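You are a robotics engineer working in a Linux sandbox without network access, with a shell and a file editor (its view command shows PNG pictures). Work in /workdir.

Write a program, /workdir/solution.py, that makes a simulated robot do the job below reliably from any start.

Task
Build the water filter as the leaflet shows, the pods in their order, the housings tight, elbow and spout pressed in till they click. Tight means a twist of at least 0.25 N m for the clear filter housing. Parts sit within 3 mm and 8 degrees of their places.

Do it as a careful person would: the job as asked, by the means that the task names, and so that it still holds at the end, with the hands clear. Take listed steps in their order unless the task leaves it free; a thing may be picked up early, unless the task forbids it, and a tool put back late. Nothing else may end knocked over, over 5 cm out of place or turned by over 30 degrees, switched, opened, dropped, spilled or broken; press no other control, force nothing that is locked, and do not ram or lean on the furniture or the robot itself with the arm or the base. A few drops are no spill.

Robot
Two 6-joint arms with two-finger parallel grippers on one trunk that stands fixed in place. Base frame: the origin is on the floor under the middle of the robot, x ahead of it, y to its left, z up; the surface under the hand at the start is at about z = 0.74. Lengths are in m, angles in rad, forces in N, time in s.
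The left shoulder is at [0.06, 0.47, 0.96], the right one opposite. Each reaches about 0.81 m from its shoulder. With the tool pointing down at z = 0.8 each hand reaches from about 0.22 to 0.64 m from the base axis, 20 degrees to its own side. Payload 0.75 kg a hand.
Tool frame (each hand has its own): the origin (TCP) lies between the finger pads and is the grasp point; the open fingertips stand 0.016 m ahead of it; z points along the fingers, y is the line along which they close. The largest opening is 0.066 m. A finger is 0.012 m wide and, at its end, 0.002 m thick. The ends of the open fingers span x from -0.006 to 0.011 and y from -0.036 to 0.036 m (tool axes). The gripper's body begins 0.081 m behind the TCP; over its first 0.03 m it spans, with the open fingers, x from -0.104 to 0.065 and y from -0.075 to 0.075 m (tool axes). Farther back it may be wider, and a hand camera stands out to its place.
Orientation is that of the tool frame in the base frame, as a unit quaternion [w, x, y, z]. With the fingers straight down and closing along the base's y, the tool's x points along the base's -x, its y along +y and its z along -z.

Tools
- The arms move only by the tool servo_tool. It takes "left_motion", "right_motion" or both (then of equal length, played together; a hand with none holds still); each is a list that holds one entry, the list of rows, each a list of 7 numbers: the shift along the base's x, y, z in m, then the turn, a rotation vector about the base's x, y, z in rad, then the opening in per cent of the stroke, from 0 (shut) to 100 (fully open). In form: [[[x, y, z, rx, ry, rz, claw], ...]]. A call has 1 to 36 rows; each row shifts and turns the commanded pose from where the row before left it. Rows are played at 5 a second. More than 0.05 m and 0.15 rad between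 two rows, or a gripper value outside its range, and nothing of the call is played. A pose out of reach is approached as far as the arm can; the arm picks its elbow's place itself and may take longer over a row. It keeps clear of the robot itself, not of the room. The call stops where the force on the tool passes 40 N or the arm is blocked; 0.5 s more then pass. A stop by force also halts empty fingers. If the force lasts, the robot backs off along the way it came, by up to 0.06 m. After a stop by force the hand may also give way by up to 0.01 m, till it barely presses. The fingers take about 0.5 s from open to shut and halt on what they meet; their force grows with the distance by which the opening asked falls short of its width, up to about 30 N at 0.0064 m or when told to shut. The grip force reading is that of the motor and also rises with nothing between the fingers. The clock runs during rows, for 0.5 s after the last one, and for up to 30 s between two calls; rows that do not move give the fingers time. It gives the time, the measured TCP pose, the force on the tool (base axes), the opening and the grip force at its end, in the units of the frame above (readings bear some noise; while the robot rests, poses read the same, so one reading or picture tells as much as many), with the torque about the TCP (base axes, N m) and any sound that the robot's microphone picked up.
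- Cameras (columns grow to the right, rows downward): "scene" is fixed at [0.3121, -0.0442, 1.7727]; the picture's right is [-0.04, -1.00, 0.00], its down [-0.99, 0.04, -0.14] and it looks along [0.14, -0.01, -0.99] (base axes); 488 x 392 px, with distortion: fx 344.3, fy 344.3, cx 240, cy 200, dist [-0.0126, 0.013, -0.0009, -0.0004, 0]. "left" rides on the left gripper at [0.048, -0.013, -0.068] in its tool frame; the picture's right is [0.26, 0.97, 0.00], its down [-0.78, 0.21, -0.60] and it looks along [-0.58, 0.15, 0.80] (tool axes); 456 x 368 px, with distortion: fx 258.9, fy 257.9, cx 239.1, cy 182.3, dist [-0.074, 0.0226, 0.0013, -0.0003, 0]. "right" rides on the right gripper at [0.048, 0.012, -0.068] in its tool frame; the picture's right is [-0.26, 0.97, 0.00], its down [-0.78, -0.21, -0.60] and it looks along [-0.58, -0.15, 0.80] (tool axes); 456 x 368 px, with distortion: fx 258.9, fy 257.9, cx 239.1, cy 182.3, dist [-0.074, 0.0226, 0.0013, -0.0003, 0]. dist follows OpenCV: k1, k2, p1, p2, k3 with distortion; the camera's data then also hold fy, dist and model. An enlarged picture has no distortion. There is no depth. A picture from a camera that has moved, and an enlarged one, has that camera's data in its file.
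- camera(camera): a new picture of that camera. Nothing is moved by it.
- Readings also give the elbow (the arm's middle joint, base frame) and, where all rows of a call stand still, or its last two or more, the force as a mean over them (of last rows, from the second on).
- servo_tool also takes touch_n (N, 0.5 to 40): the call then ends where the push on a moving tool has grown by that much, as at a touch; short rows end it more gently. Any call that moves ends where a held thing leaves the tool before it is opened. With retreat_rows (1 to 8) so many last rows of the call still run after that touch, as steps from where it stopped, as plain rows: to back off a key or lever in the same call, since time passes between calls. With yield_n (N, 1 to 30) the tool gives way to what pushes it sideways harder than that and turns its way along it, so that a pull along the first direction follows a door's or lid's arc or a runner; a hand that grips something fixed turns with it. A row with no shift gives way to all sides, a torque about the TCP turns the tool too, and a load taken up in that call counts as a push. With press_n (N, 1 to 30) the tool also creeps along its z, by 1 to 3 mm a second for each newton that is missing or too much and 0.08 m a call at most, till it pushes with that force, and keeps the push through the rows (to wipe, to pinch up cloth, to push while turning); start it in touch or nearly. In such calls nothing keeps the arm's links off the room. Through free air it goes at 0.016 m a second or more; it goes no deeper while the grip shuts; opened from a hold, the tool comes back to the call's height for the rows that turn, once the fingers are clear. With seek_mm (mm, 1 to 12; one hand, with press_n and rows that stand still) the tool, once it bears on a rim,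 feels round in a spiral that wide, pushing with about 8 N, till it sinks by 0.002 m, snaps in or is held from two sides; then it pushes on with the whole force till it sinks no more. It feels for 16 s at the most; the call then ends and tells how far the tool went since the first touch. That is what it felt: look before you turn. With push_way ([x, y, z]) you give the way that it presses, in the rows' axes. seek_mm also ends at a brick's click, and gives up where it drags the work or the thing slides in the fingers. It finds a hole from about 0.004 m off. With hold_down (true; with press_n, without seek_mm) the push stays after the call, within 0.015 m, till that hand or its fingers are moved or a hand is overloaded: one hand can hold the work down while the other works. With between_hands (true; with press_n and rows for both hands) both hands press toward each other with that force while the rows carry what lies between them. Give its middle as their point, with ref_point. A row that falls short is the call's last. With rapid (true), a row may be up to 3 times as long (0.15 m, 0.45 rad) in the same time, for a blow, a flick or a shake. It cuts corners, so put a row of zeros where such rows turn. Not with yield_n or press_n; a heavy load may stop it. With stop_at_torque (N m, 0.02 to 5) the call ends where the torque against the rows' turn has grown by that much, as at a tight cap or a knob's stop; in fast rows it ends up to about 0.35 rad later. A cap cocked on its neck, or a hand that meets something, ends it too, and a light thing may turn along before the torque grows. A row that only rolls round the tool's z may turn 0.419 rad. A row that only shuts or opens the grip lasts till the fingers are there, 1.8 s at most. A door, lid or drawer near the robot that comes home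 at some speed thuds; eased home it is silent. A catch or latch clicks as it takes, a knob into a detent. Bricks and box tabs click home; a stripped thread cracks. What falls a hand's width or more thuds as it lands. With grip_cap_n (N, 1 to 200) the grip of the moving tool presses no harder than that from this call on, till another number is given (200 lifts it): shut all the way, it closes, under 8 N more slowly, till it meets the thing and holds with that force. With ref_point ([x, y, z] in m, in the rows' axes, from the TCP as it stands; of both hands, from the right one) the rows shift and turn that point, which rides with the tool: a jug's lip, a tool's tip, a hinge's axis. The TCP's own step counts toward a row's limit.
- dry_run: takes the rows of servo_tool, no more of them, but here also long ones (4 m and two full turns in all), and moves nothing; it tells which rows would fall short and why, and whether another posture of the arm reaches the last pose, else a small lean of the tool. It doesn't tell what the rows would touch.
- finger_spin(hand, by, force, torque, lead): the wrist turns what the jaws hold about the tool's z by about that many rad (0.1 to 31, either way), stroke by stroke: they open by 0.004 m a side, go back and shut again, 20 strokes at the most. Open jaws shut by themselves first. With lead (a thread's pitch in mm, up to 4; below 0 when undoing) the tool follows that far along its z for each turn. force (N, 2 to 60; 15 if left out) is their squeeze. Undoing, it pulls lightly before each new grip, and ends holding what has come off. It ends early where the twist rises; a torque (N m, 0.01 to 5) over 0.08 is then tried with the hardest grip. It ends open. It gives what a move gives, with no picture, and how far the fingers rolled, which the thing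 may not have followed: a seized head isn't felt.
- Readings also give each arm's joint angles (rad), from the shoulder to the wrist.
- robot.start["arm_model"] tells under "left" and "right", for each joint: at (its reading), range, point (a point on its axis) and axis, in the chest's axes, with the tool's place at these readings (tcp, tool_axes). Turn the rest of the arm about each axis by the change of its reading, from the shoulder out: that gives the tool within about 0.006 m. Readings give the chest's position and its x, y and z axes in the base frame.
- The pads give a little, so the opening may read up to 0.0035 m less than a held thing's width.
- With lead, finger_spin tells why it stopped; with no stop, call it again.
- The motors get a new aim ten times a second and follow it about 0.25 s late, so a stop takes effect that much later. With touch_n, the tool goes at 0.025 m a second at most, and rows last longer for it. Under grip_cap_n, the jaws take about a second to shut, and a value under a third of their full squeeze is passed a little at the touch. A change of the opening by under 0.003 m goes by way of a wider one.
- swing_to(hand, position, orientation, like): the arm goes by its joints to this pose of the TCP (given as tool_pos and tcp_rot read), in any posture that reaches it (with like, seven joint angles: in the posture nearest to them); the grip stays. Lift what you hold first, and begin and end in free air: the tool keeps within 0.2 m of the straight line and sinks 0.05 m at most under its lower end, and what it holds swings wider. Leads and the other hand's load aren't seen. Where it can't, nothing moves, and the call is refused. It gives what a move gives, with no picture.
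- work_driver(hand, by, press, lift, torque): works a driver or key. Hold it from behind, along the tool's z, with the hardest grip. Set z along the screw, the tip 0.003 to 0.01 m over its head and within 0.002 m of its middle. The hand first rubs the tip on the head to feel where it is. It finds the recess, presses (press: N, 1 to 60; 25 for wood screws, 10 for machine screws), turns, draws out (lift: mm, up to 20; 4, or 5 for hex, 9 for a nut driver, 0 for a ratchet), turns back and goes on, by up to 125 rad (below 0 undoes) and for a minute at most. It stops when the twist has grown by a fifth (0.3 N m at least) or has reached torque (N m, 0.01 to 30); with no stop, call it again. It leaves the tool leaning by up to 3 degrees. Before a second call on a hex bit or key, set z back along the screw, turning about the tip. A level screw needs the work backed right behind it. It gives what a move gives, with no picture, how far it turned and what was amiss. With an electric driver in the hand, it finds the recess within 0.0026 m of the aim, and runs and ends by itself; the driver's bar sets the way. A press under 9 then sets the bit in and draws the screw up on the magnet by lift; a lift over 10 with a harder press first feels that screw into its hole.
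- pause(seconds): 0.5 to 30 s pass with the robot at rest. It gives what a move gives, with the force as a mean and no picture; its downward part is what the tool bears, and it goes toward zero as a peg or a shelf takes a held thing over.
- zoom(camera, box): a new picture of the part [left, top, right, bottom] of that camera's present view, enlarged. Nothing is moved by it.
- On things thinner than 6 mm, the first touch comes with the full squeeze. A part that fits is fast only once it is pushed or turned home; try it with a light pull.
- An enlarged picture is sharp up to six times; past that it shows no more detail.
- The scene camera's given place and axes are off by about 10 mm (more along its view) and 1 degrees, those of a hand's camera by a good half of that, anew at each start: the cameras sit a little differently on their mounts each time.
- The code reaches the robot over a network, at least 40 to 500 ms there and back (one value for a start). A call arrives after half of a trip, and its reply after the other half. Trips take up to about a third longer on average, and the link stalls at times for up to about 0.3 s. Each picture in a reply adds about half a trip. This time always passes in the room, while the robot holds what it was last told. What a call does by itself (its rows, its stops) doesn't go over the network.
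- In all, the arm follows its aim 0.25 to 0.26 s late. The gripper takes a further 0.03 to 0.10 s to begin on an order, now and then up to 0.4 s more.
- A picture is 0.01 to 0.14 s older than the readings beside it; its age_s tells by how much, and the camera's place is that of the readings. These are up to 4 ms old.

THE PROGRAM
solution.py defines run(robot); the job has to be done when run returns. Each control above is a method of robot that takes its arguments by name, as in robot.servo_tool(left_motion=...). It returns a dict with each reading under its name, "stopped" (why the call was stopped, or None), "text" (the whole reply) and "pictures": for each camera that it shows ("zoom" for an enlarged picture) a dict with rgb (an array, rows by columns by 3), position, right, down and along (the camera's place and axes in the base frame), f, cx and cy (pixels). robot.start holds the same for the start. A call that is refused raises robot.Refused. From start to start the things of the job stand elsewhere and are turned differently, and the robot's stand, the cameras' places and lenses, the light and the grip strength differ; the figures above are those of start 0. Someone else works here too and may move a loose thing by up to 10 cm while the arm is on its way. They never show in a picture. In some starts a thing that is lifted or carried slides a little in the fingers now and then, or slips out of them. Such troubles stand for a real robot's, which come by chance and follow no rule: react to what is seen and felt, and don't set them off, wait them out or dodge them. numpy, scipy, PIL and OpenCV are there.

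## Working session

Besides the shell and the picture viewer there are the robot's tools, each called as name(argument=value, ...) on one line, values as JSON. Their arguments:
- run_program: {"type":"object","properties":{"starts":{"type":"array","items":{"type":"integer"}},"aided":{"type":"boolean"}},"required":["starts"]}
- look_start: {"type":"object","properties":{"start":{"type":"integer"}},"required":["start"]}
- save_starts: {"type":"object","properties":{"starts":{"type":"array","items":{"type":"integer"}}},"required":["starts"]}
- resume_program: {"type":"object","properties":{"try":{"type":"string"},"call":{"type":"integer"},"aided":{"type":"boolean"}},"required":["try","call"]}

Start 0 reads:
time_s: 0.0
left_tool_pos: [0.3616, 0.2095, 1.0458]
left_tcp_rot: [-0.008, 0.001, 1.0, 0.007]
left_ft_force: [-0.7, -0.4, -0.3]
left_wrist_torque: [0.04, 0.0, 0.02]
left_grip_width: 0.0659
left_grasp_force: 0.0
left_joint angles: [0.712, 0.147, 0.0, 1.433, 0.0, 1.585, 0.709]
left_elbow: [0.138, 0.4029, 1.2479]
right_tool_pos: [0.2771, -0.081, 1.057]
right_tcp_rot: [-0.004, -0.002, 1.0, -0.009]
right_ft_force: [-0.4, -0.6, -0.2]
right_wrist_torque: [0.01, -0.03, -0.02]
right_grip_width: 0.0659
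right_grasp_force: 0.0
right_joint angles: [1.061, 0.319, 0.0, 1.15, 0.0, 1.691, 1.058]
right_elbow: [0.1341, -0.3381, 1.2261]
chest position: [-0.0001, -0.0, 0.9599]
chest axes: [[1.0, 0.0004, 0.0], [-0.0004, 1.0, 0.0], [0.0, 0.0, 1.0]]
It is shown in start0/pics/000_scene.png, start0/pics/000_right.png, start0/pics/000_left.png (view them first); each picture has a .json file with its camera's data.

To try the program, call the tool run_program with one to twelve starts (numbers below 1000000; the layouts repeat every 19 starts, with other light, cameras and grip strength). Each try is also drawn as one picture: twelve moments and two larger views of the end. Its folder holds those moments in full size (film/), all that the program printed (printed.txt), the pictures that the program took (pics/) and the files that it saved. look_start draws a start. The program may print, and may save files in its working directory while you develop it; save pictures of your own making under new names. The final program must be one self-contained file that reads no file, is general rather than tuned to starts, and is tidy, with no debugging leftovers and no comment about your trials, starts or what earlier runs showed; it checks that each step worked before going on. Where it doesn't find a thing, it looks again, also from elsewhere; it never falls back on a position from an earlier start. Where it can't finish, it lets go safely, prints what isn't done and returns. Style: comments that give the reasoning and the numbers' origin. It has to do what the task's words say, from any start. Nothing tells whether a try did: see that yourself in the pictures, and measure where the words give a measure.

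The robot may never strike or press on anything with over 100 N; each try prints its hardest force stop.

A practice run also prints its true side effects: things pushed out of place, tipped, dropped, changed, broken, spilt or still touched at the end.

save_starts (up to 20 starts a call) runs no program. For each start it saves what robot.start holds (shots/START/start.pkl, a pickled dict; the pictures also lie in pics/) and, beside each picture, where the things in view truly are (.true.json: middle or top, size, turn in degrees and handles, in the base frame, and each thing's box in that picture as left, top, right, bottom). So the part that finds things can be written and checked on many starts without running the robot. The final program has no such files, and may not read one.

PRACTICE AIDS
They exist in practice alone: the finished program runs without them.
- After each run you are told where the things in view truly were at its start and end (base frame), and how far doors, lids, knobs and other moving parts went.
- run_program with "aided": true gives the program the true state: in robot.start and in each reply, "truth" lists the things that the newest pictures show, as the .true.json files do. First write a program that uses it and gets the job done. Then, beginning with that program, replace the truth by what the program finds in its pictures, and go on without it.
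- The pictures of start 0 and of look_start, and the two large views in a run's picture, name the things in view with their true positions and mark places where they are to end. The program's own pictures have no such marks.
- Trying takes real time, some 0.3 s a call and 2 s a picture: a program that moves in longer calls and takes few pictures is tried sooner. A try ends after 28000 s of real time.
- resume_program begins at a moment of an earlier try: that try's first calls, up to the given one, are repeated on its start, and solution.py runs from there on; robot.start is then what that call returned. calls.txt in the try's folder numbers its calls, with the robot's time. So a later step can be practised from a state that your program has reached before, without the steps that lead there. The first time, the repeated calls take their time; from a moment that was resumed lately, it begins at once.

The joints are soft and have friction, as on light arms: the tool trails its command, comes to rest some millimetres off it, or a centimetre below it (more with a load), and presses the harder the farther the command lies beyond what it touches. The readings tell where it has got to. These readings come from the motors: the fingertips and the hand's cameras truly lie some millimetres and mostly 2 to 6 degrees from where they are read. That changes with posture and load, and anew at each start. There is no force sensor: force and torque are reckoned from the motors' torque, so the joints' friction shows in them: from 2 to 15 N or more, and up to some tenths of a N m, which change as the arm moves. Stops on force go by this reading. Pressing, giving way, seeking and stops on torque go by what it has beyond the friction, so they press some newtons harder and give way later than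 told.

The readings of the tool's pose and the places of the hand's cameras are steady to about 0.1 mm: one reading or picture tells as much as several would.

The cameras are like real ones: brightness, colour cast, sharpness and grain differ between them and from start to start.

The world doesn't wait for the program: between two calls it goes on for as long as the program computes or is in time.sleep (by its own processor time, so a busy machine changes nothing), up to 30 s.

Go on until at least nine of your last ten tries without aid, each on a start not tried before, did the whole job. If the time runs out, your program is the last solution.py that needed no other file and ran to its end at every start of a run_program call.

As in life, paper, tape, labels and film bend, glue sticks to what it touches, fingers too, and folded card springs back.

```bash
cd /workdir; ls -laR . | head -50; cat start0/pics/*.json; nproc; free -g; python3 -V
```

```text
.:
total 16
drwxr-xr-x  4 agent agent 4096 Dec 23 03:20 .
drwxr-xr-x 22 root  root  4096 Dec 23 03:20 ..
drwxr-xr-x  2 agent agent 4096 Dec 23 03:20 pics
drwxr-xr-x  3 agent agent 4096 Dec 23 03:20 start0

./pics:
total 8
drwxr-xr-x 2 agent agent 4096 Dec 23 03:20 .
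drwxr-xr-x 4 agent agent 4096 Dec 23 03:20 ..

./start0:
total 12
drwxr-xr-x 3 agent agent 4096 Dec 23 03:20 .
drwxr-xr-x 4 agent agent 4096 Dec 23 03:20 ..
drwxr-xr-x 2 agent agent 4096 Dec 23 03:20 pics

./start0/pics:
total 796
drwxr-xr-x 2 agent agent   4096 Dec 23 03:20 .
drwxr-xr-x 3 agent agent   4096 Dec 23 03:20 ..
-rw-r--r-- 1 agent agent    275 Jan  1  1970 000_left.json
-rw-r--r-- 1 agent agent 265323 Jan  1  1970 000_left.png
-rw-r--r-- 1 agent agent    278 Jan  1  1970 000_right.json
-rw-r--r-- 1 agent agent 232538 Jan  1  1970 000_right.png
-rw-r--r-- 1 agent agent    279 Jan  1  1970 000_scene.json
-rw-r--r-- 1 agent agent 292984 Jan  1  1970 000_scene.png
{"position": [0.3151, 0.1968, 1.1132], "right": [-0.2545, 0.9669, 0.0175], "down": [0.7854, 0.1961, 0.5872], "along": [0.5643, 0.1633, -0.8092], "f": 258.9, "cx": 239.1, "cy": 182.3, "fy": 257.9, "dist": [-0.074, 0.0226, 0.0013, -0.0003, 0], "model": "radial", "age_s": 0.05}{"position": [0.2315, -0.0672, 1.1253], "right": [0.252, 0.9675, -0.0192], "down": [0.7816, -0.1918, 0.5936], "along": [0.5707, -0.1646, -0.8045], "f": 258.9, "cx": 239.1, "cy": 182.3, "fy": 257.9, "dist": [-0.074, 0.0226, 0.0013, -0.0003, 0], "model": "radial", "age_s": 0.035}{"position": [0.3121, -0.0442, 1.7727], "right": [-0.0381, -0.9993, 0.0], "down": [-0.9899, 0.0377, -0.1369], "along": [0.1368, -0.0052, -0.9906], "f": 344.3, "cx": 240.0, "cy": 200.0, "fy": 344.3, "dist": [-0.0126, 0.013, -0.0009, -0.0004, 0], "model": "radial", "age_s": 0.064}2
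               total        used        free      shared  buff/cache   available
Mem:               3           0           3           0           0           3
Swap:              0           0           0
Python 3.13.15
```

View /workdir/start0/pics/000_scene.png

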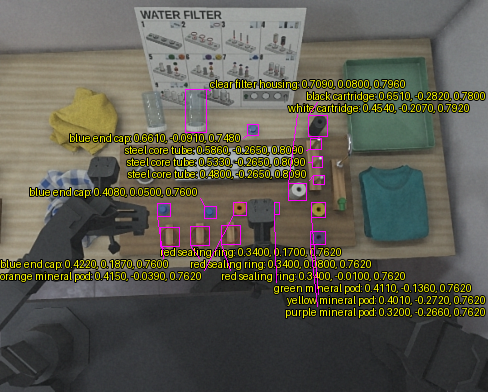

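View /workdir/start0/pics/000_right.png

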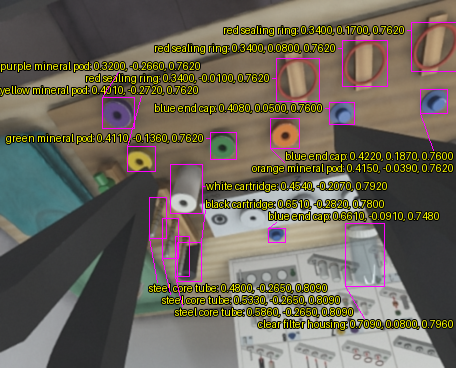

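View /workdir/start0/pics/000_left.png

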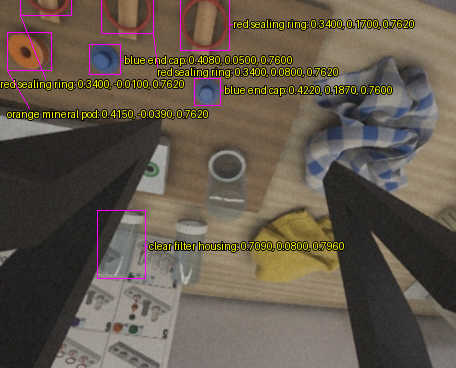

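save_starts(starts=[0,1,2,3,4,5,6,7,8,9,10,11,12,13,14,15,16,17,18])

```text
shots/0: start.pkl, pics/000_scene.true.json, pics/000_right.true.json, pics/000_left.true.json
shots/1: start.pkl, pics/000_scene.true.json, pics/000_right.true.json, pics/000_left.true.json
shots/2: start.pkl, pics/000_scene.true.json, pics/000_right.true.json, pics/000_left.true.json
shots/3: start.pkl, pics/000_scene.true.json, pics/000_right.true.json, pics/000_left.true.json
shots/4: start.pkl, pics/000_scene.true.json, pics/000_right.true.json, pics/000_left.true.json
shots/5: start.pkl, pics/000_scene.true.json, pics/000_right.true.json, pics/000_left.true.json
shots/6: start.pkl, pics/000_scene.true.json, pics/000_right.true.json, pics/000_left.true.json
shots/7: start.pkl, pics/000_scene.true.json, pics/000_right.true.json, pics/000_left.true.json
shots/8: start.pkl, pics/000_scene.true.json, pics/000_right.true.json, pics/000_left.true.json
shots/9: start.pkl, pics/000_scene.true.json, pics/000_right.true.json, pics/000_left.true.json
shots/10: start.pkl, pics/000_scene.true.json, pics/000_right.true.json, pics/000_left.true.json
shots/11: start.pkl, pics/000_scene.true.json, pics/000_right.true.json, pics/000_left.true.json
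shots/12: start.pkl, pics/000_scene.true.json, pics/000_right.true.json, pics/000_left.true.json
shots/13: start.pkl, pics/000_scene.true.json, pics/000_right.true.json, pics/000_left.true.json
shots/14: start.pkl, pics/000_scene.true.json, pics/000_right.true.json, pics/000_left.true.json
shots/15: start.pkl, pics/000_scene.true.json, pics/000_right.true.json, pics/000_left.true.json
shots/16: start.pkl, pics/000_scene.true.json, pics/000_right.true.json, pics/000_left.true.json
shots/17: start.pkl, pics/000_scene.true.json, pics/000_right.true.json, pics/000_left.true.json
shots/18: start.pkl, pics/000_scene.true.json, pics/000_right.true.json, pics/000_left.true.json
```

```bash
cd /workdir; ls -R shots/0; cat shots/0/pics/000_scene.true.json; python3 -c "
import pickle
d=pickle.load(open('shots/0/start.pkl','rb'))
for k,v in d.items():
    if k=='pictures':
        for c,p in v.items(): print(c,{a:(b if a!='rgb' else b.shape) for a,b in p.items()})
    else: print(k,v)
"
```

```text
shots/0:
pics
start.pkl

shots/0/pics:
000_left.json
000_left.png
000_left.true.json
000_right.json
000_right.png
000_right.true.json
000_scene.json
000_scene.png
000_scene.true.json
{"time_s": 0.0, "things": [{"name": "red sealing ring", "centre": [0.34, 0.17, 0.762], "size": [0.056, 0.056, 0.004], "yaw": -90.0, "tilt": 0, "foot_top_z": [0.76, 0.764], "box": [160, 227, 179, 246]}, {"name": "steel core tube", "centre": [0.48, -0.265, 0.809], "size": [0.01, 0.01, 0.103], "yaw": -90.0, "tilt": 0, "foot_top_z": [0.758, 0.861], "box": [313, 175, 324, 184]}, {"name": "blue end cap", "centre": [0.408, 0.05, 0.76], "size": [0.036, 0.036, 0.016], "yaw": -2.0, "tilt": 0, "foot_top_z": [0.752, 0.768], "box": [204, 206, 216, 218]}, {"name": "red sealing ring", "centre": [0.34, 0.08, 0.762], "size":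 [0.056, 0.056, 0.004], "yaw": -90.0, "tilt": 0, "foot_top_z": [0.76, 0.764], "box": [190, 226, 209, 245]}, {"name": "steel core tube", "centre": [0.533, -0.265, 0.809], "size": [0.01, 0.01, 0.103], "yaw": -90.0, "tilt": 0, "foot_top_z": [0.758, 0.861], "box": [312, 156, 322, 167]}, {"name": "blue end cap", "centre": [0.661, -0.091, 0.748], "size": [0.036, 0.036, 0.016], "yaw": 107.0, "tilt": 0, "foot_top_z": [0.74, 0.756], "box": [247, 124, 258, 135]}, {"name": "red sealing ring", "centre": [0.34, -0.01, 0.762], "size": [0.056, 0.056, 0.004], "yaw": -90.0, "tilt": 0, "foot_top_z": [0.76, 0.764], "box": [221, 225, 240, 244]}, {"name": "steel core tube", "centre": [0.586, -0.265, 0.809], "size": [0.01, 0.01, 0.103], "yaw": -90.0, "tilt": 0, "foot_top_z": [0.758, 0.861], "box": [310, 138, 321, 149]}, {"name": "blue end cap", "centre": [0.422, 0.187, 0.76], "size": [0.036, 0.036, 0.016], "yaw": -47.0, "tilt": 0, "foot_top_z": [0.752, 0.768], "box": [157, 203, 170, 216]}, {"name": "white cartridge", "centre": [0.454, -0.207, 0.792], "size": [0.039, 0.039, 0.08], "yaw": -115.0, "tilt": 0, "foot_top_z": [0.752, 0.832], "box": [288, 183, 306, 200]}, {"name": "black cartridge", "centre": [0.651, -0.282, 0.78], "size": [0.039, 0.039, 0.08], "yaw": -22.0, "tilt": 0, "foot_top_z": [0.74, 0.82], "box": [308, 115, 327, 136]}, {"name": "orange mineral pod", "centre": [0.415, -0.039, 0.762], "size": [0.039, 0.039, 0.02], "yaw": -53.0, "tilt": 0, "foot_top_z": [0.752, 0.772], "box": [233, 202, 246, 215]}, {"name": "green mineral pod", "centre": [0.411, -0.136, 0.762], "size": [0.039, 0.039, 0.02], "yaw": 149.0, "tilt": 0, "foot_top_z": [0.752, 0.772], "box": [274, 202, 279, 214]}, {"name": "yellow mineral pod", "centre": [0.401, -0.272, 0.762], "size": [0.039, 0.039, 0.02], "yaw": 3.0,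 "tilt": 0, "foot_top_z": [0.752, 0.772], "box": [311, 202, 325, 217]}, {"name": "purple mineral pod", "centre": [0.32, -0.266, 0.762], "size": [0.039, 0.039, 0.02], "yaw": -38.0, "tilt": 0, "foot_top_z": [0.752, 0.772], "box": [310, 231, 325, 244]}, {"name": "clear filter housing", "centre": [0.709, 0.08, 0.796], "size": [0.058, 0.058, 0.113], "yaw": -21.0, "tilt": 54, "foot_top_z": [0.736, 0.856], "box": [185, 89, 206, 132]}]}stopped None
text time_s: 0.0
left_tool_pos: [0.3616, 0.2095, 1.0458]
left_tcp_rot: [-0.008, 0.001, 1.0, 0.007]
left_ft_force: [-0.7, -0.4, -0.3]
left_wrist_torque: [0.04, 0.0, 0.02]
left_grip_width: 0.0659
left_grasp_force: 0.0
left_joint angles: [0.712, 0.147, 0.0, 1.433, 0.0, 1.585, 0.709]
left_elbow: [0.138, 0.4029, 1.2479]
right_tool_pos: [0.2771, -0.081, 1.057]
right_tcp_rot: [-0.004, -0.002, 1.0, -0.009]
right_ft_force: [-0.4, -0.6, -0.2]
right_wrist_torque: [0.01, -0.03, -0.02]
right_grip_width: 0.0659
right_grasp_force: 0.0
right_joint angles: [1.061, 0.319, 0.0, 1.15, 0.0, 1.691, 1.058]
right_elbow: [0.1341, -0.3381, 1.2261]
chest position: [-0.0001, -0.0, 0.9599]
chest axes: [[1.0, 0.0004, 0.0], [-0.0004, 1.0, 0.0], [0.0, 0.0, 1.0]]
time_s 0.0
left_tool_pos [0.3616, 0.2095, 1.0458]
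left_tcp_rot [-0.008, 0.001, 1.0, 0.007]
left_ft_force [-0.7, -0.4, -0.3]
left_wrist_torque [0.04, 0.0, 0.02]
left_grip_width 0.0659
left_grasp_force 0.0
left_joint angles [0.712, 0.147, 0.0, 1.433, 0.0, 1.585, 0.709]
left_elbow [0.138, 0.4029, 1.2479]
right_tool_pos [0.2771, -0.081, 1.057]
right_tcp_rot [-0.004, -0.002, 1.0, -0.009]
right_ft_force [-0.4, -0.6, -0.2]
right_wrist_torque [0.01, -0.03, -0.02]
right_grip_width 0.0659
right_grasp_force 0.0
right_joint angles [1.061, 0.319, 0.0, 1.15, 0.0, 1.691, 1.058]
right_elbow [0.1341, -0.3381, 1.2261]
chest position [-0.0001, -0.0, 0.9599]
chest axes [[1.0, 0.0004, 0.0], [-0.0004, 1.0, 0.0], [0.0, 0.0, 1.0]]
scene {'position': array([ 0.3121, -0.0442,  1.7727]), 'right': array([-0.0381, -0.9993,  0.    ]), 'down': array([-0.9899,  0.0377, -0.1369]), 'along': array([ 0.1368, -0.0052, -0.9906]), 'f': 344.3, 'cx': 240.0, 'cy': 200.0, 'fy': 344.3, 'dist': array([-0.0126,  0.013 , -0.0009, -0.0004,  0.    ]), 'model': 'radial', 'age_s': 0.064, 'rgb': (392, 488, 3)}
right {'position': array([ 0.2315, -0.0672,  1.1253]), 'right': array([ 0.252 ,  0.9675, -0.0192]), 'down': array([ 0.7816, -0.1918,  0.5936]), 'along': array([ 0.5707, -0.1646, -0.8045]), 'f': 258.9, 'cx': 239.1, 'cy': 182.3, 'fy': 257.9, 'dist': array([-0.074 ,  0.0226,  0.0013, -0.0003,  0.    ]), 'model': 'radial', 'age_s': 0.035, 'rgb': (368, 456, 3)}
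left {'position': array([0.3151, 0.1968, 1.1132]), 'right': array([-0.2545,  0.9669,  0.0175]), 'down': array([0.7854, 0.1961, 0.5872]), 'along': array([ 0.5643,  0.1633, -0.8092]), 'f': 258.9, 'cx': 239.1, 'cy': 182.3, 'fy': 257.9, 'dist': array([-0.074 ,  0.0226,  0.0013, -0.0003,  0.    ]), 'model': 'radial', 'age_s': 0.05, 'rgb': (368, 456, 3)}
arm_model {'left': {'at': [0.71244, 0.14713, 0.0, 1.43239, -0.00017, 1.58389, 0.70948], 'range': [[-3.05433, 3.05433], [-1.81514, 1.22173], [0.0, 0.0], [0.03491, 3.10669], [-3.05433, 3.05433], [-1.8326, 2.19911], [-3.05433, 3.05433]], 'point': [[0.06, 0.47, -0.048], [0.06, 0.47, 0.0], [0.06, 0.47, 0.0], [0.1379, 0.4027, 0.288], [0.2892, 0.272, 0.2863], [0.3649, 0.2066, 0.2854], [0.3632, 0.2081, 0.1807]], 'axis': [[0.0, 0.0, -1.0], [0.6537, 0.7567, 0.0], [0.0, 0.0, 0.0], [0.6537, 0.7567, 0.0], [-0.7567, 0.6537, 0.0088], [0.6537, 0.7567, 0.0002], [0.0165, -0.0145, 0.9998]], 'slides': [False, False, False, False, False, False, False], 'tcp': [0.3617, 0.2095, 0.0857], 'tool_axes': [[-0.9999, 0.0021, 0.0157], [0.0024, 0.9999, 0.0145], [-0.0157, 0.0145, -0.9998]]}, 'right': {'at': [1.06168, 0.31922, 0.0, 1.15035, -0.00017, 1.69157, 1.05749], 'range': [[-3.05433, 3.05433], [-1.81514, 1.22173], [0.0, 0.0], [0.03491, 3.10669], [-3.05433, 3.05433], [-1.8326, 2.19911], [-3.05433, 3.05433]], 'point': [[0.06, -0.47, -0.0481], [0.06, -0.47, 0.0], [0.06, -0.47, 0.0], [0.1334, -0.3384, 0.2662], [0.2304, -0.1647, 0.2864], [0.2789, -0.0778, 0.2965], [0.2779, -0.0796, 0.1917]], 'axis': [[0.0, 0.0, 1.0], [-0.8732, 0.4874, 0.0], [0.0, 0.0, 0.0], [-0.8732, 0.4874, 0.0], [0.4849, 0.8687, 0.101], [-0.8732, 0.4874, -0.0002], [-0.0094, -0.0172, -0.9998]], 'slides': [False, False, False, False, False, False, False], 'tcp': [0.2771, -0.0813, 0.0968], 'tool_axes':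 [[-1.0, -0.0033, 0.0087], [-0.0035, 0.9998, -0.0172], [-0.0086, -0.0172, -0.9998]]}}
```

```bash
cd /workdir; mkdir -p tmp; cat > tmp/m.py <<'E'
import pickle,cv2,numpy as np,json
for s in range(19):
    d=pickle.load(open(f'shots/{s}/start.pkl','rb'))
    for c in d['pictures']:
        im=d['pictures'][c]['rgb'][...,::-1]
        cv2.imwrite(f'tmp/s{s}_{c}.png',cv2.resize(im,None,fx=3,fy=3,interpolation=cv2.INTER_CUBIC))
for g in range(0,19,6):
    ims=[]
    for s in range(g,g+6):
        d=pickle.load(open(f'shots/{min(s,18)}/start.pkl','rb'))
        im=d['pictures']['scene']['rgb'][:290,:,::-1]
        ims.append(cv2.resize(im,None,fx=1.6,fy=1.6,interpolation=cv2.INTER_CUBIC))
    cv2.imwrite(f'tmp/g{g}.png',np.vstack([np.hstack(ims[i:i+2]) for i in (0,2,4)]))
E
python3 tmp/m.py
```

```text
(no output)
```

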